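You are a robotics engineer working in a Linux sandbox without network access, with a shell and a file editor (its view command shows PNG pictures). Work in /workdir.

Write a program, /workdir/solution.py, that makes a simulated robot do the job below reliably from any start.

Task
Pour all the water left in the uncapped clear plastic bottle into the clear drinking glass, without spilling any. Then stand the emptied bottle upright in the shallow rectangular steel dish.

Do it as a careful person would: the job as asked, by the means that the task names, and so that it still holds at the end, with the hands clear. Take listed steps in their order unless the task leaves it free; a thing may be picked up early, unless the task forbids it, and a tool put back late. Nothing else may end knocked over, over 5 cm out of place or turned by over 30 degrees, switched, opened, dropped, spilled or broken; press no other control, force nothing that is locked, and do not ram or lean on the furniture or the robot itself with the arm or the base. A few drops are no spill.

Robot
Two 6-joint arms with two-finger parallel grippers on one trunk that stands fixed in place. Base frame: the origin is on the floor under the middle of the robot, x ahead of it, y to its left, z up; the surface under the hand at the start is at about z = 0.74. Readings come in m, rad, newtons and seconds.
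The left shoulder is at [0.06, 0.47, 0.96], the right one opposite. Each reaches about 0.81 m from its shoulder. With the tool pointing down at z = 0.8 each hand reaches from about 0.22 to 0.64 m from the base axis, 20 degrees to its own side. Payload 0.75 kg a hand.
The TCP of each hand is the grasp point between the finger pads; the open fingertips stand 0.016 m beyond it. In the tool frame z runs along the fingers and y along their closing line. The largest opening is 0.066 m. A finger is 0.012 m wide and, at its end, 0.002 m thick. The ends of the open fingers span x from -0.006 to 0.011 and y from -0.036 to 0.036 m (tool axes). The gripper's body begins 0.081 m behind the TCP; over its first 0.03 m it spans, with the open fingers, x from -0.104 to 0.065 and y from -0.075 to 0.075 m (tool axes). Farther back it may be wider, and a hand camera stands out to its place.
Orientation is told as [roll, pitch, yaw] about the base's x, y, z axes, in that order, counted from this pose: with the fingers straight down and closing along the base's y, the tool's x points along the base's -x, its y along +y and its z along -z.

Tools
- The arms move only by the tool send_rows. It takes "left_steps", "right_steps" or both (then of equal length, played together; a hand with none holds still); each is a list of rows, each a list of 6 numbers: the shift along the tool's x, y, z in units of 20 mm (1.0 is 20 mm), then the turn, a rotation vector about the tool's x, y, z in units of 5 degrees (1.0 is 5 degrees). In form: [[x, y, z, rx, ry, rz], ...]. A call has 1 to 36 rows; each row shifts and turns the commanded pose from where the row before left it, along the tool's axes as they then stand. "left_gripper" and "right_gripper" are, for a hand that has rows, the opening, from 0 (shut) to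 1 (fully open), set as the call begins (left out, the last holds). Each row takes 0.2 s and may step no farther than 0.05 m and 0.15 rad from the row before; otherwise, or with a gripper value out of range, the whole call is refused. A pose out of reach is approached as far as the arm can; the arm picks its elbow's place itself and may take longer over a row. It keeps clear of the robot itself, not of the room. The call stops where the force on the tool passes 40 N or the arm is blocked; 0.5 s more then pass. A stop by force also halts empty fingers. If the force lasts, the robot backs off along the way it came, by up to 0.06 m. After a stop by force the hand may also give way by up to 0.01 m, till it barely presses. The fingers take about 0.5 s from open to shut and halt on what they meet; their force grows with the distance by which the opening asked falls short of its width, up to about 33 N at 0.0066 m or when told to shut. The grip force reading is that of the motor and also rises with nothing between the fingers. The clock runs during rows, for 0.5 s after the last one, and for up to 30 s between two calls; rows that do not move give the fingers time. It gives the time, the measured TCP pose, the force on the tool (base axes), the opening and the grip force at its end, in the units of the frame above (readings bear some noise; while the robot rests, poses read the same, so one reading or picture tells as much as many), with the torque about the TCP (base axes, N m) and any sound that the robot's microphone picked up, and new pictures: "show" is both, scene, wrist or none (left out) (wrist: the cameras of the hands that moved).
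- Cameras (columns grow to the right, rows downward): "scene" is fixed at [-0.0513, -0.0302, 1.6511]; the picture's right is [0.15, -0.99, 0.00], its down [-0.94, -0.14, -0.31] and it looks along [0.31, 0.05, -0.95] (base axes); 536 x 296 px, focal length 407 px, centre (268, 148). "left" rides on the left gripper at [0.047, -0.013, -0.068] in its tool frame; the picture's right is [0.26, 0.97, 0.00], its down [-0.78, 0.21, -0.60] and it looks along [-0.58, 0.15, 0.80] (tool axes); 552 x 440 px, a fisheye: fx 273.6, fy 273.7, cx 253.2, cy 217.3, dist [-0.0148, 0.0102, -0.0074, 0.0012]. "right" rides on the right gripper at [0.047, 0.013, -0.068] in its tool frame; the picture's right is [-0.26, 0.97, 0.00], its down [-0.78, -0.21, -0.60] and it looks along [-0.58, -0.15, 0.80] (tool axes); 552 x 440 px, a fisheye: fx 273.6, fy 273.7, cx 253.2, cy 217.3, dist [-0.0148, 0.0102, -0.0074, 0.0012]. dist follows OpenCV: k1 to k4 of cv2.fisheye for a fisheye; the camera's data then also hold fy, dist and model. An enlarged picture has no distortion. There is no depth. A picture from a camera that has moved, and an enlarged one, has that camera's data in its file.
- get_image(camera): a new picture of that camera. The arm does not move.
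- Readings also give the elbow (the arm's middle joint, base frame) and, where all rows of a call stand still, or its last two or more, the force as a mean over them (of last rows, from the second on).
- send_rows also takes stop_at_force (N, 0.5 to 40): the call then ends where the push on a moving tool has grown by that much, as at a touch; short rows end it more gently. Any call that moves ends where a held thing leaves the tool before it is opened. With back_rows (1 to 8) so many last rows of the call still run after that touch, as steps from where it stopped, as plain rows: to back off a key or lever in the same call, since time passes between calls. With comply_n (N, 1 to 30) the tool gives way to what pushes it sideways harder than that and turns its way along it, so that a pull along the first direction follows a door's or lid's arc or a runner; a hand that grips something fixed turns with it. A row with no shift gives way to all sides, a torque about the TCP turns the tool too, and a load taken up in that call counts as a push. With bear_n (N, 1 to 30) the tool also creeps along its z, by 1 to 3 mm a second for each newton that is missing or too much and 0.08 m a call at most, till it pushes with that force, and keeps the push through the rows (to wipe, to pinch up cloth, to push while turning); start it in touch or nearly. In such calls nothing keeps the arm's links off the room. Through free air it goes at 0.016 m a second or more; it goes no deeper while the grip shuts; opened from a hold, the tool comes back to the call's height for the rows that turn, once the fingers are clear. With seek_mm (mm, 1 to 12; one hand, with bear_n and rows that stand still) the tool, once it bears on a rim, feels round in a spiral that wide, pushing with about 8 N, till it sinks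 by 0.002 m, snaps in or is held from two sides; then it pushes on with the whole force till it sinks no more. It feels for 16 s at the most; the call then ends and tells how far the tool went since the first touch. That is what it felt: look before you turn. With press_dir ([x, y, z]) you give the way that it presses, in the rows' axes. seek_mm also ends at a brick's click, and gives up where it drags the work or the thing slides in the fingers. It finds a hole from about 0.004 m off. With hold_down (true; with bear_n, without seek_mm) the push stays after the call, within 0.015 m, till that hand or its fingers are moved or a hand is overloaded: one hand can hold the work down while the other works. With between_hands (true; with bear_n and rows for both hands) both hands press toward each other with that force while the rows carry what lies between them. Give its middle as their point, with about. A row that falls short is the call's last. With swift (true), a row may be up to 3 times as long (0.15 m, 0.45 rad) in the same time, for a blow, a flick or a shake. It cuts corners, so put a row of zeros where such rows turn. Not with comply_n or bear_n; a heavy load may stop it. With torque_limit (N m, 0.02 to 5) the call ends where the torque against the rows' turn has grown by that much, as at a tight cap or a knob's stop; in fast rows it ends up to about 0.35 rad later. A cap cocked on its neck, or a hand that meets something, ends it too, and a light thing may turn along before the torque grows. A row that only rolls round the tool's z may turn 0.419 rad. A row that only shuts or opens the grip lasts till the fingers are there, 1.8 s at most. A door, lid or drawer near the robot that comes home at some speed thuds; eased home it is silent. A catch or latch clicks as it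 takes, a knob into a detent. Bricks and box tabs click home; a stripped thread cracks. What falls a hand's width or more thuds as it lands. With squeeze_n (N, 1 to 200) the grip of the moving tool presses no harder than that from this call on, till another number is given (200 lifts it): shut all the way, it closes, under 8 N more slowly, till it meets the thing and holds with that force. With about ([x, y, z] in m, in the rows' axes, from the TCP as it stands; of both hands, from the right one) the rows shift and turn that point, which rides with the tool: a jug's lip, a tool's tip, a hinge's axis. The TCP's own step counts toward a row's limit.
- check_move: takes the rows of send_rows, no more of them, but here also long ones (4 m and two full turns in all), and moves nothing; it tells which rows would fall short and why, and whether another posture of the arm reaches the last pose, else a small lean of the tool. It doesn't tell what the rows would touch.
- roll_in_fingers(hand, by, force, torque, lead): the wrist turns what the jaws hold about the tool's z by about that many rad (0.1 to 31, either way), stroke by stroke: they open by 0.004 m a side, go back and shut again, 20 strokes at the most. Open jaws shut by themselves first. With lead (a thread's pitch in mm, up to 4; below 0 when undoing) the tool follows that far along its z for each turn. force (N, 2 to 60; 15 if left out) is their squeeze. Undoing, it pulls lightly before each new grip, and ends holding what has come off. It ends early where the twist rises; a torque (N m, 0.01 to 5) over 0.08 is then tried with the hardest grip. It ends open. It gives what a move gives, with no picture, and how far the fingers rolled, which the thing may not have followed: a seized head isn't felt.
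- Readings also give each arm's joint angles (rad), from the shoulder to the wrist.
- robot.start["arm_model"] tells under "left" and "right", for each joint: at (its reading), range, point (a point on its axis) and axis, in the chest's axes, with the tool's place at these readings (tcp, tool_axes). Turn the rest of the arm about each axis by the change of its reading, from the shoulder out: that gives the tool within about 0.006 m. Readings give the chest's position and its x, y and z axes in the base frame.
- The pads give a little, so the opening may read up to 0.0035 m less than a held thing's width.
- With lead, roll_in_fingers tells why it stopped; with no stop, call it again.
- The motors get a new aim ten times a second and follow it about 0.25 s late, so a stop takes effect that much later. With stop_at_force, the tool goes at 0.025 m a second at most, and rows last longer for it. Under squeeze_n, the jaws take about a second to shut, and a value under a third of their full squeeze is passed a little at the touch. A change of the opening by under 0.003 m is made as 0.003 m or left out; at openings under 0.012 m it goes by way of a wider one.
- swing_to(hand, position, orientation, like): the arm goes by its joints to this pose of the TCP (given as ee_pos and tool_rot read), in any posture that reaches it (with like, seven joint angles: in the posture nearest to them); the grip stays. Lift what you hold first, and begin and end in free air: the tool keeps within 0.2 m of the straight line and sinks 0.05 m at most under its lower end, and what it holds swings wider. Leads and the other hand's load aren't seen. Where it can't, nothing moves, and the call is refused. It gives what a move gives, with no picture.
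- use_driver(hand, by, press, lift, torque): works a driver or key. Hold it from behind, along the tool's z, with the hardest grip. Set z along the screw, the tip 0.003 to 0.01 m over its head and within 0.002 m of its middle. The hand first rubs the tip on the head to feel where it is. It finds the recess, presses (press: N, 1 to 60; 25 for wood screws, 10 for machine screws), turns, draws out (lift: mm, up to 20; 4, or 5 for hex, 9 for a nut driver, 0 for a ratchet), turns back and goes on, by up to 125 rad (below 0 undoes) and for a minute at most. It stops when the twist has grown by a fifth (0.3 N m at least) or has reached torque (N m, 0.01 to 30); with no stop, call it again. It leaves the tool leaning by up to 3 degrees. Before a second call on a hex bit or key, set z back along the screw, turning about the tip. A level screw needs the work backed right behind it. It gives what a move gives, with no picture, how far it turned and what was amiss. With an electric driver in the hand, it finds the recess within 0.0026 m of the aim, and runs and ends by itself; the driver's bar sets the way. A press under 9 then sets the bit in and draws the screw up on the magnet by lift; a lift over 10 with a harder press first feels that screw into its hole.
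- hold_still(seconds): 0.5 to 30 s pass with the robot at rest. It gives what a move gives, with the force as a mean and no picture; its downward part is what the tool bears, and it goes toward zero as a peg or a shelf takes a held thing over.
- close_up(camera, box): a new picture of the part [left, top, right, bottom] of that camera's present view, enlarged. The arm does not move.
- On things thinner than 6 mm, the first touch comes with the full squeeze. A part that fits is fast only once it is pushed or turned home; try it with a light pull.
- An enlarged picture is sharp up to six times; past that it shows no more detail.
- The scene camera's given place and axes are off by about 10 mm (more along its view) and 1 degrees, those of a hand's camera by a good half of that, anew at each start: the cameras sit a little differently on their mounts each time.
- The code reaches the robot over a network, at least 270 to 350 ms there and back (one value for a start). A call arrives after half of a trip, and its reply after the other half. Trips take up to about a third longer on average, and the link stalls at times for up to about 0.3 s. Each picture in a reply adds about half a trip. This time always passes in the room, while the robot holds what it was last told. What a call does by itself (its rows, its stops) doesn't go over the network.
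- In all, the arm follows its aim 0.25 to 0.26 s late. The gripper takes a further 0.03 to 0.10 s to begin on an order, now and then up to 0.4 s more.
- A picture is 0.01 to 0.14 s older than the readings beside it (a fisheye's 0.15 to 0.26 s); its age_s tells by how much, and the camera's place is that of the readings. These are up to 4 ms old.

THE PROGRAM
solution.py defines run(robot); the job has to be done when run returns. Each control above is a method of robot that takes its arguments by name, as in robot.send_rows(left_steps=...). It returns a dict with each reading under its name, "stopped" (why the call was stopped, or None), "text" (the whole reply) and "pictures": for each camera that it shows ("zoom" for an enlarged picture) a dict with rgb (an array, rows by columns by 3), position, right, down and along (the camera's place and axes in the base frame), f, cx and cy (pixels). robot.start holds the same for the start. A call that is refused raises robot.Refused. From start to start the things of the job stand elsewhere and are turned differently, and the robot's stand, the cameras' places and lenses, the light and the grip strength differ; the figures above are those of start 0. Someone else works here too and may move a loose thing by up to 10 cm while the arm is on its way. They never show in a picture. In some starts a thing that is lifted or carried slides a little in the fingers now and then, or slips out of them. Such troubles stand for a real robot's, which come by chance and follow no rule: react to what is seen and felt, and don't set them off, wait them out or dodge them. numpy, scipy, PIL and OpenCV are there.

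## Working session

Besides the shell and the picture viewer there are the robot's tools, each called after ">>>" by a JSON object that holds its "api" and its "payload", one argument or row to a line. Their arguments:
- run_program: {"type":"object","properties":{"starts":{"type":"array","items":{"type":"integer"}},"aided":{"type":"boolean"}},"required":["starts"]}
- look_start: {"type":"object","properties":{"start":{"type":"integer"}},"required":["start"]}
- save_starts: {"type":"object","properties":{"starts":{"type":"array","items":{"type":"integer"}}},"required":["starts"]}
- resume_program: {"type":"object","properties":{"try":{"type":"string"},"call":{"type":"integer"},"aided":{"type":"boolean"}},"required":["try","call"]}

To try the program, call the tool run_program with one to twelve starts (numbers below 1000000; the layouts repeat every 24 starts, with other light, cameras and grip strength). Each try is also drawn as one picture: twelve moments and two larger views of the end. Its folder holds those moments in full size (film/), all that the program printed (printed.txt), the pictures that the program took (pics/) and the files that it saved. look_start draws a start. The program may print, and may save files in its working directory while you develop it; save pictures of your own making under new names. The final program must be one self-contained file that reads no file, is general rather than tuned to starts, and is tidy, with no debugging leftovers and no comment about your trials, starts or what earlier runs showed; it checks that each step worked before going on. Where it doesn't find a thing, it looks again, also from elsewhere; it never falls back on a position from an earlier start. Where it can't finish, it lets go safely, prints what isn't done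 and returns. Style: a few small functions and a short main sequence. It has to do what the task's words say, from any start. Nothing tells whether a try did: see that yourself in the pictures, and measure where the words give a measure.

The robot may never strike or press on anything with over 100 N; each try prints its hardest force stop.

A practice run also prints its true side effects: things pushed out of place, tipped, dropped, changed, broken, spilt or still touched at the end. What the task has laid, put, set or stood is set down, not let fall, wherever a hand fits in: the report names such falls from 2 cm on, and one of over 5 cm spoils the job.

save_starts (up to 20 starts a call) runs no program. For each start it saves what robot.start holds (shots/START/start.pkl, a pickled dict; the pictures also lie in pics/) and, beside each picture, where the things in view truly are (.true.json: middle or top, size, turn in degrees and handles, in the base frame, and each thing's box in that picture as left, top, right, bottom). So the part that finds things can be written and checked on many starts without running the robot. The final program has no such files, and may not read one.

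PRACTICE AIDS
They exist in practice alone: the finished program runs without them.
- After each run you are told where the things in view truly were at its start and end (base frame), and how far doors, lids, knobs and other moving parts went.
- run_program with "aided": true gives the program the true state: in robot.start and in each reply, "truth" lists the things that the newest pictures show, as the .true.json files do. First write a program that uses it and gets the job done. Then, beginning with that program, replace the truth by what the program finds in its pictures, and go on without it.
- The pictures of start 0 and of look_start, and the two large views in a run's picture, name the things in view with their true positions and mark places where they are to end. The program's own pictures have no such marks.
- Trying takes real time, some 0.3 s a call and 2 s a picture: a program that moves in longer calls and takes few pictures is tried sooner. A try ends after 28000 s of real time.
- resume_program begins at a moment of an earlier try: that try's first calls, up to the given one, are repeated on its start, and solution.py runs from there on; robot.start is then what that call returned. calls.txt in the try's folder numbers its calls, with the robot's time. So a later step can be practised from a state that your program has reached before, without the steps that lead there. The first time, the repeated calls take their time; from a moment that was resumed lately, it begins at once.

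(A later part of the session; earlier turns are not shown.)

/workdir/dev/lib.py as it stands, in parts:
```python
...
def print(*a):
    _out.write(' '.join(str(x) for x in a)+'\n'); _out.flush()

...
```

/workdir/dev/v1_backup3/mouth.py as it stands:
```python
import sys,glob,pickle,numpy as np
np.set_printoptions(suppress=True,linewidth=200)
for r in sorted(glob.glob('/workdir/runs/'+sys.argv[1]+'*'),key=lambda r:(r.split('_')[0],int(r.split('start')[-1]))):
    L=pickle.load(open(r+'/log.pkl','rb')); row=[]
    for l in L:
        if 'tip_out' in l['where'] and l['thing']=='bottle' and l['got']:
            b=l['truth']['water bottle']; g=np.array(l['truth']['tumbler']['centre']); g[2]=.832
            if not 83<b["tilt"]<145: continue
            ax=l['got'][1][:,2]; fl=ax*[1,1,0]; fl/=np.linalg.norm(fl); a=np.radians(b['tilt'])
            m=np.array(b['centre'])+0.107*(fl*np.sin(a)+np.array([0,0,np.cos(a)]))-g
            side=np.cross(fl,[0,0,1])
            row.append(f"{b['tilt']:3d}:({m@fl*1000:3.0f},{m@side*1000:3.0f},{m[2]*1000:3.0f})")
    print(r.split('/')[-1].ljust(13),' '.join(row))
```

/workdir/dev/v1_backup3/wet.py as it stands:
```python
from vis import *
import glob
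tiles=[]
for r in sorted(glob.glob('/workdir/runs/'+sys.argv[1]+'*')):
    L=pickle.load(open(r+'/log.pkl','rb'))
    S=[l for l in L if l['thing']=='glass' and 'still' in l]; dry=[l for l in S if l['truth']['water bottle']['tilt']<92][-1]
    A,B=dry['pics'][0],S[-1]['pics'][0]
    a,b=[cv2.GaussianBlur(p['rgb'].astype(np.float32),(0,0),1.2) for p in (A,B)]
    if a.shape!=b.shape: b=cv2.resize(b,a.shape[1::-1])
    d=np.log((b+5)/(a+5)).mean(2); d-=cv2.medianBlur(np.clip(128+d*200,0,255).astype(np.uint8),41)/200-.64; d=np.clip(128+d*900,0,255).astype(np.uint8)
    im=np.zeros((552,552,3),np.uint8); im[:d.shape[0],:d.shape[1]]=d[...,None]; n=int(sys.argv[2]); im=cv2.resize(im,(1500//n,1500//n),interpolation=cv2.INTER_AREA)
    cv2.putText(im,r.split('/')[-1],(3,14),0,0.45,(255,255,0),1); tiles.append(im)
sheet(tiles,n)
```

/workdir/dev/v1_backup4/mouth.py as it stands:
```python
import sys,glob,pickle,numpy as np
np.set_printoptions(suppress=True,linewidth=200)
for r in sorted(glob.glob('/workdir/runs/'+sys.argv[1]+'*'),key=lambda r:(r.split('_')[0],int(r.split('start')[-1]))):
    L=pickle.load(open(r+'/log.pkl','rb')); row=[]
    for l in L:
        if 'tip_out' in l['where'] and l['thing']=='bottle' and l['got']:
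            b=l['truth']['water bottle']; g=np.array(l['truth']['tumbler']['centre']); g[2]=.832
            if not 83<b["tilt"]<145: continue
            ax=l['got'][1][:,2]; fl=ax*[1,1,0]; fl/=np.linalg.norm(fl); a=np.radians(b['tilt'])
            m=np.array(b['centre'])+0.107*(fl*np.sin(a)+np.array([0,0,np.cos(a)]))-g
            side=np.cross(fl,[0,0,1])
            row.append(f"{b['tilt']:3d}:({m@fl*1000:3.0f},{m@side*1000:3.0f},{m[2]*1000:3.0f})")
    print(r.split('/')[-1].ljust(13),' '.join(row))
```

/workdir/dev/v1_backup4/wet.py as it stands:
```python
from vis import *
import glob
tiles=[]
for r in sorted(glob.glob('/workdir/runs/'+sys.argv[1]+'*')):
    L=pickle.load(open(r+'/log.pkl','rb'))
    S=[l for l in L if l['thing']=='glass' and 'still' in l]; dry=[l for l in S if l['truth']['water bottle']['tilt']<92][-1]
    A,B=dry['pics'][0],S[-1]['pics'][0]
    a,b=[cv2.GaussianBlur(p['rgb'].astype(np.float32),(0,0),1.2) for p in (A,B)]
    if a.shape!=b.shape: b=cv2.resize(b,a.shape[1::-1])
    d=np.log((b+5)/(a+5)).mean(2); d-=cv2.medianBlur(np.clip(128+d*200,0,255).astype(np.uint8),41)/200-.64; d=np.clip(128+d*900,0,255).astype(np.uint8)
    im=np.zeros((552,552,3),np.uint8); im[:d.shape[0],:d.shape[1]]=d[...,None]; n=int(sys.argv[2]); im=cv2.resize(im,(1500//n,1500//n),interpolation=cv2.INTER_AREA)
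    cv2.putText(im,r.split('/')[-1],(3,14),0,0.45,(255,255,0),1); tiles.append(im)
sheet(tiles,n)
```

>>> {"api": "run_program", "payload": {
  "starts": [1015,1020,1021,1022,1027,1028],
  "aided": true
}}

```text
start 1015: the program ran to its end; ended at 241 s after 147 calls; force stops 0; side effects: water bottle tipped; water bottle was dropped, not set down; picture: runs/021_start1015/film.png
truly, at the start (base frame, m): water bottle middle [0.325, 0.094, 0.846], turned 8.0 degrees; tumbler middle [0.467, 0.166, 0.786], turned -180.0 degrees; steel parts dish top [0.447, -0.113, 0.742], turned -36.0 degrees; steel parts dish middle [0.447, -0.113, 0.75], turned -36.0 degrees; kitchen scale tare button middle [0.529, 0.285, 0.759], slid to -0.0 (shut 0.0, open 0.002); elevator stick middle [0.632, 0.053, 0.81], turned to 0.0 degrees (shut 0.0, open 26.0); radio transmitter middle [0.634, 0.1, 0.768], turned -90.0 degrees; rudder gimbal middle [0.632, 0.147, 0.777], turned to 0.0 degrees (shut 0.0, open 26.0)
truly, at the end (base frame, m): water bottle middle [0.524, 0.461, 0.771], turned 89.0 degrees; tumbler middle [0.467, 0.166, 0.786], turned -180.0 degrees; steel parts dish top [0.447, -0.113, 0.742], turned -36.0 degrees; throttle stick middle [0.618, 0.147, 0.806], turned to -26.0 degrees (shut -26.0, open 26.0); transmitter power switch middle [0.592, 0.105, 0.79], slid to -0.0 (shut 0.0, open 0.01); elevator stick middle [0.632, 0.053, 0.81], turned to 0.0 degrees (shut 0.0, open 26.0); rudder gimbal middle [0.632, 0.147, 0.777], turned to -0.0 degrees (shut 0.0, open 26.0); radio transmitter middle [0.634, 0.1, 0.768], turned -90.0 degrees; kitchen scale tare button middle [0.529, 0.285, 0.759], slid to -0.0 (shut 0.0, open 0.002);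 aileron gimbal middle [0.632, 0.053, 0.777], turned to -0.0 degrees (shut 0.0, open 26.0); motor hold switch middle [0.678, 0.034, 0.804], turned to 18.0 degrees (shut -18.0, open 18.0); steel box latch middle [0.745, 0.23, 0.817], turned to -0.0 degrees (shut 0.0, open 110.0); kitchen scale middle [0.615, 0.34, 0.749], turned -90.0 degrees; steel parts dish middle [0.447, -0.113, 0.75], turned -36.0 degrees; cell checker middle [0.58, -0.11, 0.749], turned -90.0 degrees; steel box lid middle [0.824, 0.23, 0.831], turned to -0.0 degrees (shut 0.0, open 100.0)
truly, parts that move: kitchen scale tare button slides from 0 (shut) to 2 (open) mm: -0 at the start, -0 to -0 on the way, -0 at the end; elevator stick turns from 0 (shut) to 26 (open) degrees: 0 at the start, 0 to 0 on the way, 0 at the end; rudder gimbal turns from 0 (shut) to 26 (open) degrees: 0 at the start, 0 to 0 on the way, -0 at the end; aileron gimbal turns from 0 (shut) to 26 (open) degrees: 0 at the start, 0 to 0 on the way, -0 at the end; checker step key slides from 0 (shut) to 2 (open) mm: -0 at the start, -0 to -0 on the way, -0 at the end; steel box latch turns from 0 (shut) to 110 (open) degrees: -0 at the start, -0 to -0 on the way, -0 at the end; steel box lid turns from 0 (shut) to 100 (open) degrees: -0 at the start, -0 to -0 on the way, -0 at the end; throttle stick turns from -26 (shut) to 26 (open) degrees: -26 at the start, -26 to -26 on the way, -26 at the end
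solution.py:45: RuntimeWarning: invalid value encountered in divide
  return vector / np.linalg.norm(vector, axis=-1, keepdims=True)
Not done: standing the bottle in the dish, because the bottle was not found again.

start 1020: the program ran to its end; ended at 193 s after 123 calls; force stops 0; side effects: water bottle tipped; water bottle was dropped, not set down; picture: runs/021_start1020/film.png
truly, at the start (base frame, m): water bottle middle [0.402, 0.102, 0.846], turned 32.0 degrees; tumbler middle [0.276, 0.354, 0.786], turned 81.0 degrees; steel parts dish top [0.312, -0.212, 0.742], turned 64.0 degrees; steel parts dish middle [0.312, -0.212, 0.75], turned 64.0 degrees; cell checker middle [0.53, -0.11, 0.749], turned -90.0 degrees; elevator stick middle [0.582, 0.053, 0.81], turned to 0.0 degrees (shut 0.0, open 26.0); aileron gimbal middle [0.582, 0.053, 0.777], turned to 0.0 degrees (shut 0.0, open 26.0); kitchen scale tare button middle [0.479, 0.285, 0.759], slid to -0.0 (shut 0.0, open 0.002); radio transmitter middle [0.584, 0.1, 0.768], turned -90.0 degrees
truly, at the end (base frame, m): water bottle middle [0.395, 0.497, 0.771], turned -26.0 degrees; tumbler middle [0.276, 0.354, 0.786], turned 81.0 degrees; steel parts dish top [0.312, -0.212, 0.742], turned 64.0 degrees; lid middle [0.341, 0.464, 0.746], turned -103.0 degrees; kitchen scale tare button middle [0.479, 0.285, 0.759], slid to -0.0 (shut 0.0, open 0.002); kitchen scale middle [0.565, 0.34, 0.749], turned -90.0 degrees; cross screwdriver middle [0.575, 0.505, 0.755], turned -2.0 degrees; rudder gimbal middle [0.582, 0.147, 0.777], turned to 0.0 degrees (shut 0.0, open 26.0); nut driver middle [0.585, 0.552, 0.755], turned 0.0 degrees; radio transmitter middle [0.584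, 0.1, 0.768], turned -90.0 degrees; steel box latch middle [0.695, 0.23, 0.817], turned to -0.0 degrees (shut 0.0, open 110.0); aileron gimbal middle [0.582, 0.053, 0.777], turned to 0.0 degrees (shut 0.0, open 26.0); insulating tape middle [0.722, 0.5, 0.749], turned -90.0 degrees
truly, parts that move: elevator stick turns from 0 (shut) to 26 (open) degrees: 0 at the start, 0 to 0 on the way, 0 at the end; aileron gimbal turns from 0 (shut) to 26 (open) degrees: 0 at the start, 0 to 0 on the way, 0 at the end; kitchen scale tare button slides from 0 (shut) to 2 (open) mm: -0 at the start, -0 to -0 on the way, -0 at the end; steel box latch turns from 0 (shut) to 110 (open) degrees: -0 at the start, -0 to -0 on the way, -0 at the end; throttle stick turns from -26 (shut) to 26 (open) degrees: -26 at the start, -26 to -26 on the way, -26 at the end; transmitter power switch slides from 0 (shut) to 10 (open) mm: 0 at the start, 0 to 0 on the way, 0 at the end; rudder gimbal turns from 0 (shut) to 26 (open) degrees: 0 at the start, 0 to 0 on the way, 0 at the end; left case latch turns from 0 (shut) to 146 (open) degrees: 146 at the start, 146 to 146 on the way, 146 at the end
solution.py:45: RuntimeWarning: invalid value encountered in divide
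  return vector / np.linalg.norm(vector, axis=-1, keepdims=True)
Not done: standing the bottle in the dish, because the bottle was not found again.

start 1021: the program ran to its end; ended at 255 s after 148 calls; force stops 0; side effects: water bottle tipped; picture: runs/021_start1021/film.png
truly, at the start (base frame, m): water bottle middle [0.405, 0.047, 0.846], turned 19.0 degrees; tumbler middle [0.265, 0.296, 0.786], turned -165.0 degrees; steel parts dish top [0.366, -0.239, 0.742], turned 12.0 degrees; kitchen scale tare button middle [0.479, 0.285, 0.759], slid to -0.0 (shut 0.0, open 0.002); throttle stick middle [0.568, 0.147, 0.806], turned to -26.0 degrees (shut -26.0, open 26.0); steel parts dish middle [0.366, -0.239, 0.75], turned 12.0 degrees; cell checker middle [0.53, -0.11, 0.749], turned -90.0 degrees; elevator stick middle [0.582, 0.053, 0.81], turned to 0.0 degrees (shut 0.0, open 26.0); lid middle [0.35, 0.45, 0.746], turned -90.0 degrees; rudder gimbal middle [0.582, 0.147, 0.777], turned to 0.0 degrees (shut 0.0, open 26.0); aileron gimbal middle [0.582, 0.053, 0.777], turned to 0.0 degrees (shut 0.0, open 26.0); radio transmitter middle [0.584, 0.1, 0.768], turned -90.0 degrees; kitchen scale middle [0.565, 0.34, 0.749], turned -90.0 degrees; checker lead middle [0.599, -0.15, 0.743]; steel box latch middle [0.695, 0.23, 0.817], turned to -0.0 degrees (shut 0.0, open 110.0); checker plug middle [0.629, -0.206, 0.745], turned 175.0 degrees
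truly, at the end (base frame, m): water bottle middle [0.305, -0.155, 0.778], turned 36.0 degrees; tumbler middle [0.265, 0.296, 0.786], turned -165.0 degrees; steel parts dish top [0.366, -0.239, 0.742], turned 12.0 degrees; three-cell battery pack middle [0.528, -0.345, 0.754], turned -76.0 degrees; steel parts dish middle [0.366, -0.239, 0.75], turned 12.0 degrees
truly, parts that move: kitchen scale tare button slides from 0 (shut) to 2 (open) mm: -0 at the start, -0 to -0 on the way, -0 at the end; throttle stick turns from -26 (shut) to 26 (open) degrees: -26 at the start, -26 to -26 on the way, -26 at the end; elevator stick turns from 0 (shut) to 26 (open) degrees: 0 at the start, 0 to 0 on the way, 0 at the end; rudder gimbal turns from 0 (shut) to 26 (open) degrees: 0 at the start, 0 to 0 on the way, 0 at the end; aileron gimbal turns from 0 (shut) to 26 (open) degrees: 0 at the start, 0 to 0 on the way, 0 at the end; steel box latch turns from 0 (shut) to 110 (open) degrees: -0 at the start, -0 to -0 on the way, -0 at the end; transmitter power switch slides from 0 (shut) to 10 (open) mm: 0 at the start, 0 to 0 on the way, 0 at the end; motor hold switch turns from -18 (shut) to 18 (open) degrees: 18 at the start, 18 to 18 on the way, 18 at the end
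solution.py:45: RuntimeWarning: invalid value encountered in divide
  return vector / np.linalg.norm(vector, axis=-1, keepdims=True)
Not done: standing the bottle in the dish, because the bottle was not found again.

start 1022: the program ran to its end; ended at 189 s after 107 calls; force stops 0; side effects: none; picture: runs/021_start1022/film.png
truly, at the start (base frame, m): water bottle middle [0.304, 0.041, 0.846], turned -2.0 degrees; tumbler middle [0.228, 0.185, 0.786], turned 173.0 degrees; steel parts dish top [0.345, -0.14, 0.742], turned -113.0 degrees; steel parts dish middle [0.345, -0.14, 0.75], turned -113.0 degrees; cell checker middle [0.53, -0.11, 0.749], turned -90.0 degrees; elevator stick middle [0.582, 0.053, 0.81], turned to 0.0 degrees (shut 0.0, open 26.0); aileron gimbal middle [0.582, 0.053, 0.777], turned to 0.0 degrees (shut 0.0, open 26.0); radio transmitter middle [0.584, 0.1, 0.768], turned -90.0 degrees; checker lead middle [0.599, -0.15, 0.743]; kitchen scale tare button middle [0.479, 0.285, 0.759], slid to -0.0 (shut 0.0, open 0.002); rudder gimbal middle [0.582, 0.147, 0.777], turned to 0.0 degrees (shut 0.0, open 26.0); three-cell battery pack middle [0.528, -0.346, 0.754], turned -76.0 degrees; checker plug middle [0.629, -0.206, 0.745], turned 175.0 degrees
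truly, at the end (base frame, m): water bottle middle [0.344, -0.142, 0.849], turned 7.0 degrees; tumbler middle [0.228, 0.185, 0.786], turned 173.0 degrees; steel parts dish top [0.345, -0.14, 0.742], turned -113.0 degrees; steel parts dish middle [0.345, -0.14, 0.75], turned -113.0 degrees; cell checker middle [0.53, -0.11, 0.749], turned -90.0 degrees; elevator stick middle [0.582, 0.053, 0.81], turned to 0.0 degrees (shut 0.0, open 26.0); aileron gimbal middle [0.582, 0.053, 0.777], turned to 0.0 degrees (shut 0.0, open 26.0); three-cell battery pack middle [0.528, -0.346, 0.754], turned -76.0 degrees; radio transmitter middle [0.584, 0.1, 0.768], turned -90.0 degrees; checker lead middle [0.599, -0.15, 0.743]; rudder gimbal middle [0.582, 0.147, 0.777], turned to 0.0 degrees (shut 0.0, open 26.0)
truly, parts that move: elevator stick turns from 0 (shut) to 26 (open) degrees: 0 at the start, 0 to 0 on the way, 0 at the end; aileron gimbal turns from 0 (shut) to 26 (open) degrees: 0 at the start, 0 to 0 on the way, 0 at the end; kitchen scale tare button slides from 0 (shut) to 2 (open) mm: -0 at the start, -0 to -0 on the way, -0 at the end; rudder gimbal turns from 0 (shut) to 26 (open) degrees: 0 at the start, 0 to 0 on the way, 0 at the end; steel box latch turns from 0 (shut) to 110 (open) degrees: -0 at the start, -0 to -0 on the way, -0 at the end; throttle stick turns from -26 (shut) to 26 (open) degrees: -26 at the start, -26 to -26 on the way, -26 at the end; transmitter power switch slides from 0 (shut) to 10 (open) mm: 0 at the start, 0 to 0 on the way, 0 at the end; checker step key slides from 0 (shut) to 2 (open) mm: -0 at the start, -0 to -0 on the way, -0 at the end

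start 1027: the program ran to its end; ended at 206 s after 120 calls; force stops 0; side effects: none; picture: runs/021_start1027/film.png
truly, at the start (base frame, m): water bottle middle [0.432, -0.005, 0.846], turned -64.0 degrees; tumbler middle [0.392, 0.144, 0.786], turned 124.0 degrees; steel parts dish top [0.426, -0.25, 0.742], turned 172.0 degrees; steel parts dish middle [0.426, -0.25, 0.75], turned 172.0 degrees; elevator stick middle [0.632, 0.053, 0.81], turned to 0.0 degrees (shut 0.0, open 26.0); cell checker middle [0.58, -0.11, 0.749], turned -90.0 degrees
truly, at the end (base frame, m): water bottle middle [0.424, -0.251, 0.849], turned -72.0 degrees; tumbler middle [0.392, 0.144, 0.786], turned 124.0 degrees; steel parts dish top [0.426, -0.25, 0.742], turned 172.0 degrees; steel parts dish middle [0.426, -0.25, 0.75], turned 172.0 degrees; elevator stick middle [0.632, 0.053, 0.81], turned to 0.0 degrees (shut 0.0, open 26.0); three-cell battery pack middle [0.578, -0.345, 0.754], turned -76.0 degrees; transmitter power switch middle [0.592, 0.105, 0.79], slid to 0.0 (shut 0.0, open 0.01); throttle stick middle [0.618, 0.147, 0.806], turned to -26.0 degrees (shut -26.0, open 26.0); checker step key middle [0.562, -0.138, 0.759], slid to -0.0 (shut 0.0, open 0.002); aileron gimbal middle [0.632, 0.053, 0.777], turned to 0.0 degrees (shut 0.0, open 26.0); motor hold switch middle [0.678, 0.034, 0.804], turned to 18.0 degrees (shut -18.0, open 18.0); radio transmitter middle [0.634, 0.1, 0.768], turned -90.0 degrees; four-cell battery pack middle [0.65, -0.33, 0.754], turned -99.0 degrees; cell checker middle [0.58, -0.11, 0.749], turned -90.0 degrees; rudder gimbal middle [0.632, 0.147, 0.777], turned to 0.0 degrees (shut 0.0, open 26.0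); checker plug middle [0.679, -0.206, 0.745], turned 175.0 degrees
truly, parts that move: elevator stick turns from 0 (shut) to 26 (open) degrees: 0 at the start, 0 to 0 on the way, 0 at the end; kitchen scale tare button slides from 0 (shut) to 2 (open) mm: -0 at the start, -0 to -0 on the way, -0 at the end; rudder gimbal turns from 0 (shut) to 26 (open) degrees: 0 at the start, 0 to 0 on the way, 0 at the end; aileron gimbal turns from 0 (shut) to 26 (open) degrees: 0 at the start, 0 to 0 on the way, 0 at the end; left case latch turns from 0 (shut) to 146 (open) degrees: 146 at the start, 146 to 146 on the way, 146 at the end; steel box latch turns from 0 (shut) to 110 (open) degrees: -0 at the start, -0 to -0 on the way, -0 at the end; transmitter power switch slides from 0 (shut) to 10 (open) mm: 0 at the start, 0 to 0 on the way, 0 at the end; checker step key slides from 0 (shut) to 2 (open) mm: -0 at the start, -0 to -0 on the way, -0 at the end

start 1028: the program ran to its end; ended at 212 s after 116 calls; force stops 0; side effects: none; picture: runs/021_start1028/film.png
truly, at the start (base frame, m): water bottle middle [0.291, 0.116, 0.846], turned -154.0 degrees; tumbler middle [0.247, 0.224, 0.786], turned 100.0 degrees; steel parts dish top [0.365, -0.207, 0.742], turned -180.0 degrees; steel parts dish middle [0.365, -0.207, 0.75], turned -180.0 degrees; cell checker middle [0.53, -0.11, 0.749], turned -90.0 degrees; elevator stick middle [0.582, 0.053, 0.81], turned to 0.0 degrees (shut 0.0, open 26.0); kitchen scale tare button middle [0.479, 0.285, 0.759], slid to -0.0 (shut 0.0, open 0.002); aileron gimbal middle [0.582, 0.053, 0.777], turned to 0.0 degrees (shut 0.0, open 26.0); radio transmitter middle [0.584, 0.1, 0.768], turned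 -90.0 degrees; rudder gimbal middle [0.582, 0.147, 0.777], turned to 0.0 degrees (shut 0.0, open 26.0)
truly, at the end (base frame, m): water bottle middle [0.364, -0.209, 0.849], turned -145.0 degrees; tumbler middle [0.247, 0.224, 0.786], turned 100.0 degrees; steel parts dish top [0.365, -0.207, 0.742], turned -180.0 degrees; steel parts dish middle [0.365, -0.207, 0.75], turned -180.0 degrees; cell checker middle [0.53, -0.11, 0.749], turned -90.0 degrees; elevator stick middle [0.582, 0.053, 0.81], turned to 0.0 degrees (shut 0.0, open 26.0); three-cell battery pack middle [0.528, -0.345, 0.754], turned -76.0 degrees; checker lead middle [0.599, -0.15, 0.743]; aileron gimbal middle [0.582, 0.053, 0.777], turned to 0.0 degrees (shut 0.0, open 26.0); checker plug middle [0.629, -0.206, 0.745], turned 175.0 degrees
truly, parts that move: elevator stick turns from 0 (shut) to 26 (open) degrees: 0 at the start, 0 to 0 on the way, 0 at the end; kitchen scale tare button slides from 0 (shut) to 2 (open) mm: -0 at the start, -0 to -0 on the way, -0 at the end; aileron gimbal turns from 0 (shut) to 26 (open) degrees: 0 at the start, 0 to 0 on the way, 0 at the end; rudder gimbal turns from 0 (shut) to 26 (open) degrees: 0 at the start, 0 to 0 on the way, 0 at the end; steel box latch turns from 0 (shut) to 110 (open) degrees: -0 at the start, -0 to -0 on the way, -0 at the end; throttle stick turns from -26 (shut) to 26 (open) degrees: -26 at the start, -26 to -26 on the way, -26 at the end; transmitter power switch slides from 0 (shut) to 10 (open) mm: 0 at the start, 0 to 0 on the way, 0 at the end; left case latch turns from 0 (shut) to 146 (open) degrees: 146 at the start, 146 to 146 on the way, 146 at the end
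```

```bash
cd /workdir/dev/v1; python rep.py 021; python mouth.py 021; python wet.py 021 3
```

```text
021_start1015 end [ 77. 574.  21.] 90 min [0.5, 0.68, 0.64] n 7 6 0 de
  return vector / np.linalg.norm(vector, axis=-1, keepdims=True)
Not done: standing the bottle in the dish, because the bottle was not found again.
      61.6 l clasp 40; 66.6 l clasp 46; 68.8 STOP pour/pick_up stopped in row 5 (left hand): the held thing left the tool; the comman; 68.8 slide 46>25 pick_up; 104.3 l clasp 41; 109.3 l clasp 44; 131.2 slide 44>40 tip_out/tip; 189.7 STOP pour/tip_out/tip stopped in row 30 (left hand): the held thing left the tool; the comma; 189.7 slide 39>0 tip_out/tip; !!spot 28 stand_in_dish/pick_up/find right bottle None None off None [0.; !!spot 29 stand_in_dish/pick_up/find right bottle None None off None [0.; !!spot 30 stand_in_dish/pick_up/find right bottle None None off None [0.; !!spot 31 stand_in_dish/pick_up/find right bottle None None off None [0.; !!spot 32 stand_in_dish/pick_up/find right bottle None None off None [0.; !!spot 33 stand_in_dish/pick_up/find right bottle None None off None [0.; !!spot 34 stand_in_dish/pick_up/find right bottle None None off None [0.; !!spot 35 stand_in_dish/pick_up/find right bottle None None off None [0.; !!spot 36 stand_in_dish/pick_up/find right bottle None None off None [0.
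021_start1020 end [ 83. 709.  21.] 90 min [0.52, 0.74, 0.7] n 7 6 0 de
  return vector / np.linalg.norm(vector, axis=-1, keepdims=True)
Not done: standing the bottle in the dish, because the bottle was not found again.
      69.3 l clasp 42; 80.0 slide 42>40 bring_over/carry; 145.6 STOP pour/tip_out/tip stopped in row 16 (left hand): the held thing left the tool; the comma; 145.6 slide 39>0 tip_out/tip; !!spot 24 stand_in_dish/pick_up/find right bottle None None off None [0.; !!spot 25 stand_in_dish/pick_up/find right bottle None None off None [0.; !!spot 26 stand_in_dish/pick_up/find right bottle None None off None [0.; !!spot 27 stand_in_dish/pick_up/find right bottle None None off None [0.; !!spot 28 stand_in_dish/pick_up/find right bottle None None off None [0.; !!spot 29 stand_in_dish/pick_up/find right bottle None None off None [0.; !!spot 30 stand_in_dish/pick_up/find right bottle None None off None [0.; !!spot 31 stand_in_dish/pick_up/find right bottle None None off None [0.; !!spot 32 stand_in_dish/pick_up/find right bottle None None off None [0.
021_start1021 end [-61.  84.  28.] 104 min [0.47, 0.7, 0.55] n 7 6 4 de
  return vector / np.linalg.norm(vector, axis=-1, keepdims=True)
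Not done: standing the bottle in the dish, because the bottle was not found again.
      68.9 l clasp 46; !!spot 35 stand_in_dish/stands_in right bottle None None off None [0.18 ; !!spot 36 stand_in_dish/pick_up/find left bottle None None off None [0.1; !!spot 37 stand_in_dish/pick_up/find left bottle None None off None [0.2; !!spot 38 stand_in_dish/pick_up/find left bottle None None off None [0.2; !!spot 39 stand_in_dish/pick_up/find left bottle None None off None [0.2; !!spot 40 stand_in_dish/pick_up/find left bottle None None off None [0.2; !!spot 41 stand_in_dish/pick_up/find left bottle None None off None [0.1; !!spot 42 stand_in_dish/pick_up/find left bottle None None off None [0.2; !!spot 43 stand_in_dish/pick_up/find left bottle None None off None [0.1; !!spot 44 stand_in_dish/pick_up/find left bottle None None off None [0.2
021_start1022 end [-1. -2. 99.] 0 min [0.5, 0.64, 0.5] n 6 6 2 
      59.5 l clasp 45
021_start1027 end [-2. -1. 99.] 0 min [0.42, 0.72, 0.68] n 7 6 3 
      69.1 r clasp 43
021_start1028 end [-1. -2. 99.] 0 min [0.45, 0.69, 0.69] n 7 6 2 
      72.4 l clasp 48
021_start1015  87:(-23,  1, 77) 117:(-12, -1, 38) 134:(-16, -1, 34)
021_start1020  87:(-25, 13, 71) 118:(-17, 11, 53) 134:(-16,  3, 28)
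021_start1021  88:(-27, -3, 78) 119:(-19, -3, 38) 134:(-13, -8, 38)
021_start1022  87:(-23, -4, 77) 119:(-19, -1, 36) 134:(-14, -3, 37)
021_start1027  87:(-20, -6, 78) 116:(-10,  2, 43) 136:(-18, -4, 40)
021_start1028  86:(-25, -0, 57) 115:(-11, -3, 28) 133:(-12, -2, 19)
```

```bash
cd /workdir/runs; for s in 1015 1020; do grep -B5 -A3 "tip_out/tip.*left the tool" 021_start$s/out.txt | sed 's/; the commanded pose is now the measured one//' | cut -c1-230; echo; done; grep -n "stand_in_dish" 021_start1021/out.txt | grep -v pick_up | cut -c1-200; grep "err" 021_start1021/out.txt
```

```text
 174.4 l pour/tip_out/tip                       [0.544 0.182 0.898] w 0.0391  [0.558, 0.183, 0.939] 134 0.836 
   still 26 pour/tip_out glass 0.67 
   spot 27 pour/tip_out/measure right bottle [0.505 0.183 0.894] [-0.733 -0.145 -0.664] off [-0.013  0.008 -0.007] [0.63 0.47 0.63 0.38 0.64] 1.9s
 181.1 r pour/tip_out                           [ 0.384 -0.078  1.176] w 0.066  [0.558, 0.183, 0.941] 134 0.837 
 182.3 l pour/tip_out/tip                       [0.543 0.182 0.899] w 0.0391  [0.558, 0.183, 0.941] 134 0.838 
 189.7 l pour/tip_out/tip                       [0.547 0.182 1.083] w 0.0 stopped in row 30 (left hand): the held thing left the tool [0.527, 0.443, 0.785] 89 0.738 ['heard: thud', 'stopped in row 30 (left hand): the held thing le
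         err [12.  2.  3.] lag [-0.046 -0.008]
 191.1 r stand_in_dish/pick_up/find/watch/swing [ 0.417 -0.072  1.129] w 0.066  [0.524, 0.461, 0.771] 90 0.731 
   spot 28 stand_in_dish/pick_up/find right bottle None None off None [0.39 0.33 0.38 0.3  0.36 0.37] 2.4s

 133.2 l pour/tip_out/tip                       [0.315 0.354 0.901] w 0.0392  [0.365, 0.382, 0.934] 134 0.831 
   still 22 pour/tip_out glass 0.68 
   spot 23 pour/tip_out/measure right bottle [0.334 0.364 0.888] [-0.77  -0.215 -0.601] off [ 0.008 -0.007 -0.007] [0.37 0.56 0.27 0.37 0.52] 1.8s
 139.9 r pour/tip_out                           [0.279 0.078 1.163] w 0.0661  [0.365, 0.382, 0.934] 133 0.832 
 141.1 l pour/tip_out/tip                       [0.316 0.355 0.903] w 0.0392  [0.366, 0.383, 0.936] 134 0.833 
 145.6 l pour/tip_out/tip                       [0.336 0.36  0.968] w 0.0 stopped in row 16 (left hand): the held thing left the tool [0.397, 0.496, 0.771] 90 0.726 ['heard: thud', 'stopped in row 16 (left hand): the held thing le
         err [  28.    7. -112.] lag [-0.028 -0.001]
 147.0 r stand_in_dish/pick_up/find/watch/swing [0.316 0.082 1.117] w 0.0661  [0.395, 0.497, 0.771] 90 0.725 
   spot 24 stand_in_dish/pick_up/find right bottle None None off None [0.4  0.38 0.28 0.36 0.37 0.36] 2.3s

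61: 153.0 r stand_in_dish/bring_over/carry/park/swing [ 0.537 -0.422  1.204] w 0.066  [0.289, 0.287, 1.036] 2 0.928 
62: 161.2 l stand_in_dish/bring_over/carry         [ 0.385 -0.127  0.936] w 0.0454  [0.377, -0.122, 0.893] 1 0.786 
63: 164.7 l stand_in_dish/bring_over/carry         [ 0.372 -0.24   0.956] w 0.0454  [0.356, -0.234, 0.906] 2 0.798 
64: 166.0 l stand_in_dish/bring_over/carry         [ 0.371 -0.242  0.982] w 0.0454  [0.357, -0.237, 0.932] 1 0.825 
65: 168.7 r stand_in_dish/bring_over/find/watch/swing [ 0.371 -0.479  1.133] w 0.066  [0.357, -0.237, 0.935] 1 0.827 
66:   spot 24 stand_in_dish/bring_over/find right dish [ 0.373 -0.247  0.74 ] [-0.084  0.185  0.979] off [ 0.007 -0.008 -0.002] [0.6  0.35 0.37 0.35 0.55] 2.0s
67: 173.2 l stand_in_dish/lower_into               [ 0.371 -0.247  0.971] w 0.0454  [0.357, -0.242, 0.92] 1 0.813 
68:   still 25 stand_in_dish/lower_into dish 0.54 
69:   spot 26 stand_in_dish/lower_into/measure right bottle [ 0.36  -0.243  0.976] [ 0.001 -0.007  1.   ] off [ 0.003 -0.001 -0.001] [0.62 0.6  0.6  0.6  0.61] 2.0s
70: 178.9 l stand_in_dish/lower_into               [ 0.364 -0.207  0.934] w 0.0451  [0.363, -0.211, 0.893] 14 0.78 
71:   still 27 stand_in_dish/lower_into dish 0.58 
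72:   spot 28 stand_in_dish/lower_into/measure right bottle [ 0.361 -0.2    0.949] [-0.105  0.208  0.972] off [ 0.004 -0.    -0.   ] [0.68 0.65 0.65 0.26 0.69] 1.9s
73: 184.0 l stand_in_dish/lower_into               [ 0.36  -0.216  0.916] w 0.0451  [0.358, -0.218, 0.874] 12 0.763 
74:   still 29 stand_in_dish/lower_into dish 0.57 
75:   spot 30 stand_in_dish/lower_into/measure right bottle [ 0.357 -0.207  0.928] [-0.084  0.184  0.979] off [ 0.003  0.001 -0.002] [0.66 0.62 0.64 0.27 0.69] 1.9s
76: 188.8 l stand_in_dish/lower_into               [ 0.361 -0.22   0.922] w 0.0451  [0.358, -0.223, 0.88] 12 0.768 
77:   still 31 stand_in_dish/lower_into dish 0.57 
78:   spot 32 stand_in_dish/lower_into/measure right bottle [ 0.357 -0.212  0.934] [-0.078  0.183  0.98 ] off [ 0.004  0.    -0.002] [0.68 0.64 0.65 0.65 0.69] 1.8s
79: 194.3 l stand_in_dish/lower_into               [ 0.359 -0.219  0.901] w 0.0451  [0.357, -0.222, 0.86] 13 0.748 
81: 195.6 l stand_in_dish/lower_into/touch_down    [ 0.359 -0.219  0.895] w 0.0451  [0.357, -0.222, 0.853] 12 0.742 
82: 196.8 l stand_in_dish/lower_into/touch_down    [ 0.359 -0.22   0.894] w 0.0451  [0.357, -0.222, 0.852] 12 0.74 
83: 198.1 l stand_in_dish/lower_into/touch_down    [ 0.359 -0.22   0.894] w 0.0451  [0.358, -0.223, 0.852] 12 0.74 
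84:   spot 33 stand_in_dish/lower_into/stands_in right bottle [ 0.356 -0.212  0.905] [-0.087  0.179  0.98 ] off [ 0.004  0.001 -0.003] [0.63 0.62 0.57 0.27 0.66] 1.8s
85:   still 34 stand_in_dish/lower_into/stands_in dish 0.54 
86: 203.1 l stand_in_dish/let_go/fingers           [ 0.359 -0.22   0.888] w 0.066  [0.342, -0.195, 0.848] 29 0.736 
87: 206.0 l stand_in_dish/let_go                   [ 0.345 -0.165  0.947] w 0.066  [0.305, -0.155, 0.778] 104 0.717 
88: 208.5 l stand_in_dish/let_go                   [ 0.345 -0.165  1.08 ] w 0.066  [0.305, -0.155, 0.778] 104 0.717 
89:   spot 35 stand_in_dish/stands_in right bottle None None off None [0.18 0.18 0.12 0.2 ] 1.4s
         err [-1. -1.  4.] lag [-0.051 -0.005]
```

View /workdir/runs/021_start1021/film.png

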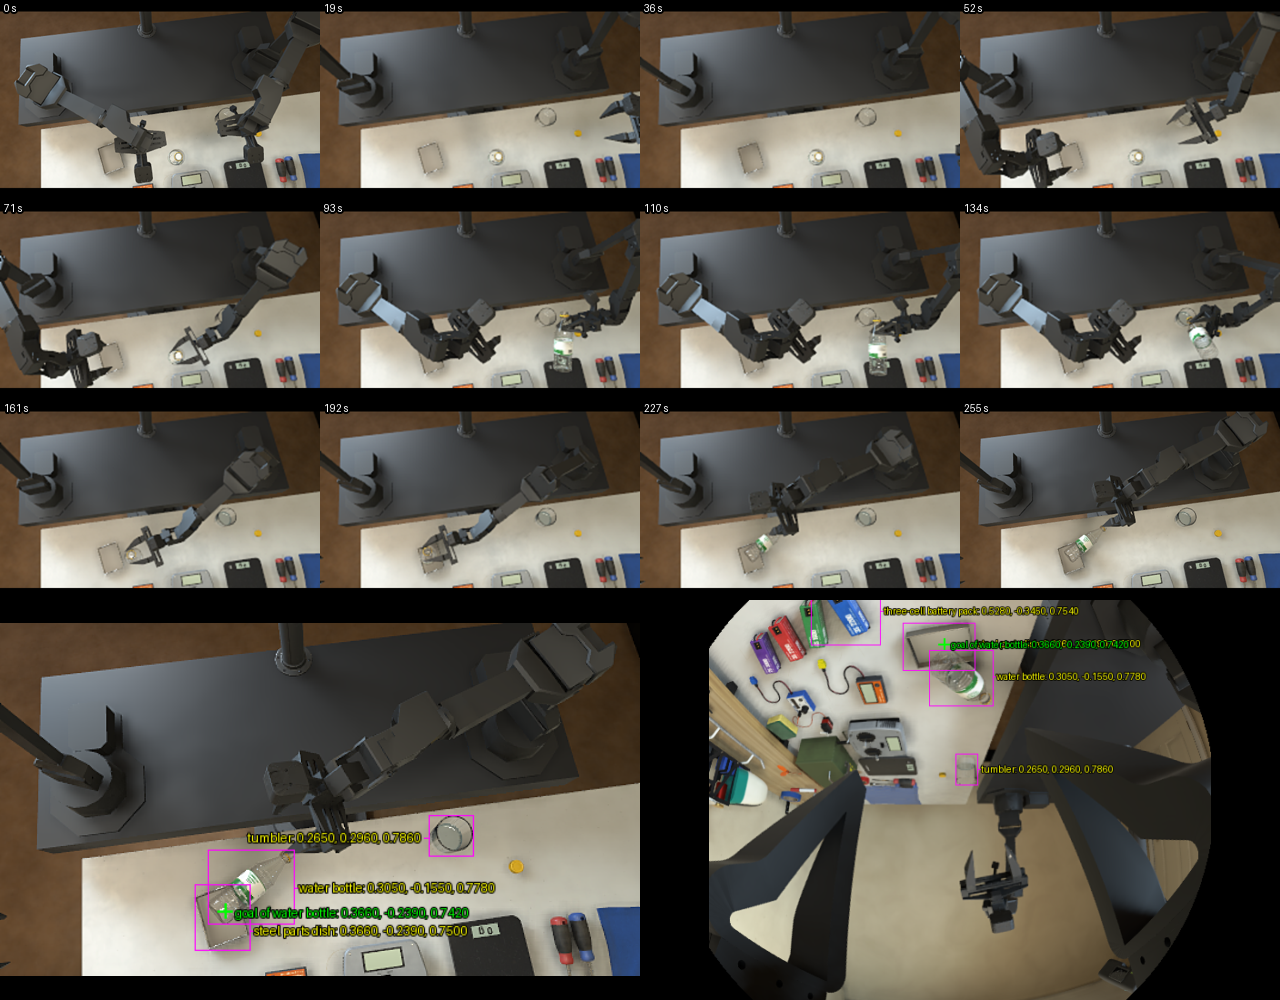

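```bash
cd /workdir; grep -E " 1(39|4[0-6])\.[0-9] s" runs/021_start1020/calls.txt; grep -E " 1(8[0-9])\.[0-9] s" runs/021_start1015/calls.txt; cp solution.py dev/solution_021.py; cat > dev/right_test.py <<'EOF'
import numpy as np
from scipy.spatial.transform import Rotation as Ro
FD=np.diag([-1.,1,-1])
def run(robot):
    r=robot.start
    R=Ro.from_euler('xyz',r['left_tool_rot']).as_matrix()@FD
    ax=R@np.array([-np.cos(np.radians(10)),0,-np.sin(np.radians(10))])
    k=np.cross(ax,[0,0,1]); k/=np.linalg.norm(k)
    rows=[]
    for i in range(34):
        rows.append([*(R.T@np.array([0,0,0.0055 if i>6 else 0.001])/0.02),*(R.T@k*3.9/5)])
        R=Ro.from_rotvec(k*np.radians(3.9)).as_matrix()@R
    rows=[[float(v) for v in x] for x in rows]
    N=CHUNK
    for i in range(0,34,N):
        r=robot.send_rows(left_steps=rows[i:i+N],**OPT)
        b=[t for t in r.get('truth') or [] if t['name']=='water bottle']
        print(i,r['time_s'],r['left_width'],r['left_gripper_force'],b and (b[0]['centre'],b[0]['tilt']),(r['stopped'] or '')[:50])
        if r['left_width']<0.01: break
EOF
(cat dev/right_test.py; echo "CHUNK=3; OPT={}") > solution.py
```

```text
85 139.9 s hold_still
86 141.1 s send_rows
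87 145.6 s send_rows
109 181.1 s hold_still
110 182.3 s send_rows
111 189.7 s send_rows
```

>>> {"api": "resume_program", "payload": {
  "try": "021_start1020",
  "call": 86,
  "aided": true
}}

```text
start 1020: the program ran to its end; ended at 159 s after 12 calls; force stops 0; side effects: water bottle is still touched; picture: runs/022_start1020/film.png
truly, at the start (base frame, m): water bottle middle [0.402, 0.102, 0.846], turned 32.0 degrees; tumbler middle [0.276, 0.354, 0.786], turned 81.0 degrees; steel parts dish top [0.312, -0.212, 0.742], turned 64.0 degrees; steel parts dish middle [0.312, -0.212, 0.75], turned 64.0 degrees; cell checker middle [0.53, -0.11, 0.749], turned -90.0 degrees; elevator stick middle [0.582, 0.053, 0.81], turned to 0.0 degrees (shut 0.0, open 26.0); aileron gimbal middle [0.582, 0.053, 0.777], turned to 0.0 degrees (shut 0.0, open 26.0); kitchen scale tare button middle [0.479, 0.285, 0.759], slid to -0.0 (shut 0.0, open 0.002); radio transmitter middle [0.584, 0.1, 0.768], turned -90.0 degrees
truly, at the end (base frame, m): water bottle middle [0.328, 0.38, 0.987], turned 41.0 degrees; tumbler middle [0.276, 0.354, 0.786], turned 81.0 degrees; steel parts dish top [0.312, -0.212, 0.742], turned 64.0 degrees; lid middle [0.35, 0.45, 0.746], turned -90.0 degrees; kitchen scale tare button middle [0.479, 0.285, 0.759], slid to -0.0 (shut 0.0, open 0.002); kitchen scale middle [0.565, 0.34, 0.749], turned -90.0 degrees; throttle stick middle [0.568, 0.147, 0.806], turned to -26.0 degrees (shut -26.0, open 26.0); cross screwdriver middle [0.575, 0.505, 0.755], turned -2.0 degrees; rudder gimbal middle [0.582, 0.147, 0.777], turned to 0.0 degrees (shut 0.0, open 26.0); nut driver middle [0.585, 0.552, 0.755], turned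 0.0 degrees
truly, parts that move: elevator stick turns from 0 (shut) to 26 (open) degrees: 0 at the start, 0 to 0 on the way, 0 at the end; aileron gimbal turns from 0 (shut) to 26 (open) degrees: 0 at the start, 0 to 0 on the way, 0 at the end; kitchen scale tare button slides from 0 (shut) to 2 (open) mm: -0 at the start, -0 to -0 on the way, -0 at the end; steel box latch turns from 0 (shut) to 110 (open) degrees: -0 at the start, -0 to -0 on the way, -0 at the end; rudder gimbal turns from 0 (shut) to 26 (open) degrees: 0 at the start, 0 to 0 on the way, 0 at the end; left case latch turns from 0 (shut) to 146 (open) degrees: 146 at the start, 146 to 146 on the way, 146 at the end; steel box lid turns from 0 (shut) to 100 (open) degrees: -0 at the start, -0 to -0 on the way, -0 at the end; tester knob turns from -120 (shut) to 120 (open) degrees: 0 at the start, 0 to 0 on the way, 0 at the end
0 142.6 0.0392 27.3 ([0.377, 0.387, 0.932], 123) 
3 144.0 0.0392 26.6 ([0.382, 0.39, 0.924], 112) 
6 145.6 0.0392 27.4 ([0.386, 0.392, 0.924], 100) 
9 147.0 0.0392 26.2 ([0.387, 0.393, 0.929], 88) 
12 149.0 0.0325 27.3 ([0.393, 0.399, 0.932], 76) 
15 150.4 0.0325 27.6 ([0.386, 0.397, 0.934], 63) 
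18 151.9 0.0325 26.9 ([0.379, 0.396, 0.94], 52) 
21 153.3 0.0325 27.1 ([0.369, 0.392, 0.946], 40) 
24 154.8 0.0325 27.7 ([0.359, 0.39, 0.954], 29) 
27 156.2 0.0325 26.9 ([0.346, 0.386, 0.965], 17) 
30 157.7 0.0325 27.6 ([0.332, 0.382, 0.981], 5) 
33 158.7 0.0325 27.4 ([0.329, 0.381, 0.986], 2)
```

```bash
cd /workdir; (cat dev/right_test.py; echo "CHUNK=34; OPT={}") > solution.py
```

```text
(no output)
```

>>> {"api": "resume_program", "payload": {
  "try": "021_start1020",
  "call": 86,
  "aided": true
}}

```text
start 1020: the program ran to its end; ended at 149 s after 1 calls; force stops 0; side effects: water bottle is still touched; picture: runs/023_start1020/film.png
truly, at the start (base frame, m): water bottle middle [0.402, 0.102, 0.846], turned 32.0 degrees; tumbler middle [0.276, 0.354, 0.786], turned 81.0 degrees; steel parts dish top [0.312, -0.212, 0.742], turned 64.0 degrees; steel parts dish middle [0.312, -0.212, 0.75], turned 64.0 degrees; cell checker middle [0.53, -0.11, 0.749], turned -90.0 degrees; elevator stick middle [0.582, 0.053, 0.81], turned to 0.0 degrees (shut 0.0, open 26.0); aileron gimbal middle [0.582, 0.053, 0.777], turned to 0.0 degrees (shut 0.0, open 26.0); kitchen scale tare button middle [0.479, 0.285, 0.759], slid to -0.0 (shut 0.0, open 0.002); radio transmitter middle [0.584, 0.1, 0.768], turned -90.0 degrees
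truly, at the end (base frame, m): water bottle middle [0.33, 0.378, 0.995], turned 36.0 degrees; tumbler middle [0.276, 0.354, 0.786], turned 81.0 degrees; steel parts dish top [0.312, -0.212, 0.742], turned 64.0 degrees; lid middle [0.35, 0.45, 0.746], turned -90.0 degrees; kitchen scale tare button middle [0.479, 0.285, 0.759], slid to -0.0 (shut 0.0, open 0.002); kitchen scale middle [0.565, 0.34, 0.749], turned -90.0 degrees; throttle stick middle [0.568, 0.147, 0.806], turned to -26.0 degrees (shut -26.0, open 26.0); cross screwdriver middle [0.575, 0.505, 0.755], turned -2.0 degrees; transmitter power switch middle [0.542, 0.105, 0.79], slid to 0.0 (shut 0.0, open 0.01); rudder gimbal middle [0.582, 0.147, 0.777], turned to 0.0 degrees (shut 0.0, open 26.0); nut driver middle [0.585, 0.552, 0.755], turned 0.0 degrees
truly, parts that move: elevator stick turns from 0 (shut) to 26 (open) degrees: 0 at the start, 0 to 0 on the way, 0 at the end; aileron gimbal turns from 0 (shut) to 26 (open) degrees: 0 at the start, 0 to 0 on the way, 0 at the end; kitchen scale tare button slides from 0 (shut) to 2 (open) mm: -0 at the start, -0 to -0 on the way, -0 at the end; throttle stick turns from -26 (shut) to 26 (open) degrees: -26 at the start, -26 to -26 on the way, -26 at the end; transmitter power switch slides from 0 (shut) to 10 (open) mm: 0 at the start, 0 to 0 on the way, 0 at the end; rudder gimbal turns from 0 (shut) to 26 (open) degrees: 0 at the start, 0 to 0 on the way, 0 at the end; steel box latch turns from 0 (shut) to 110 (open) degrees: -0 at the start, -0 to -0 on the way, -0 at the end
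0 148.8 0.0392 27.3 ([0.33, 0.378, 0.995], 2)
```

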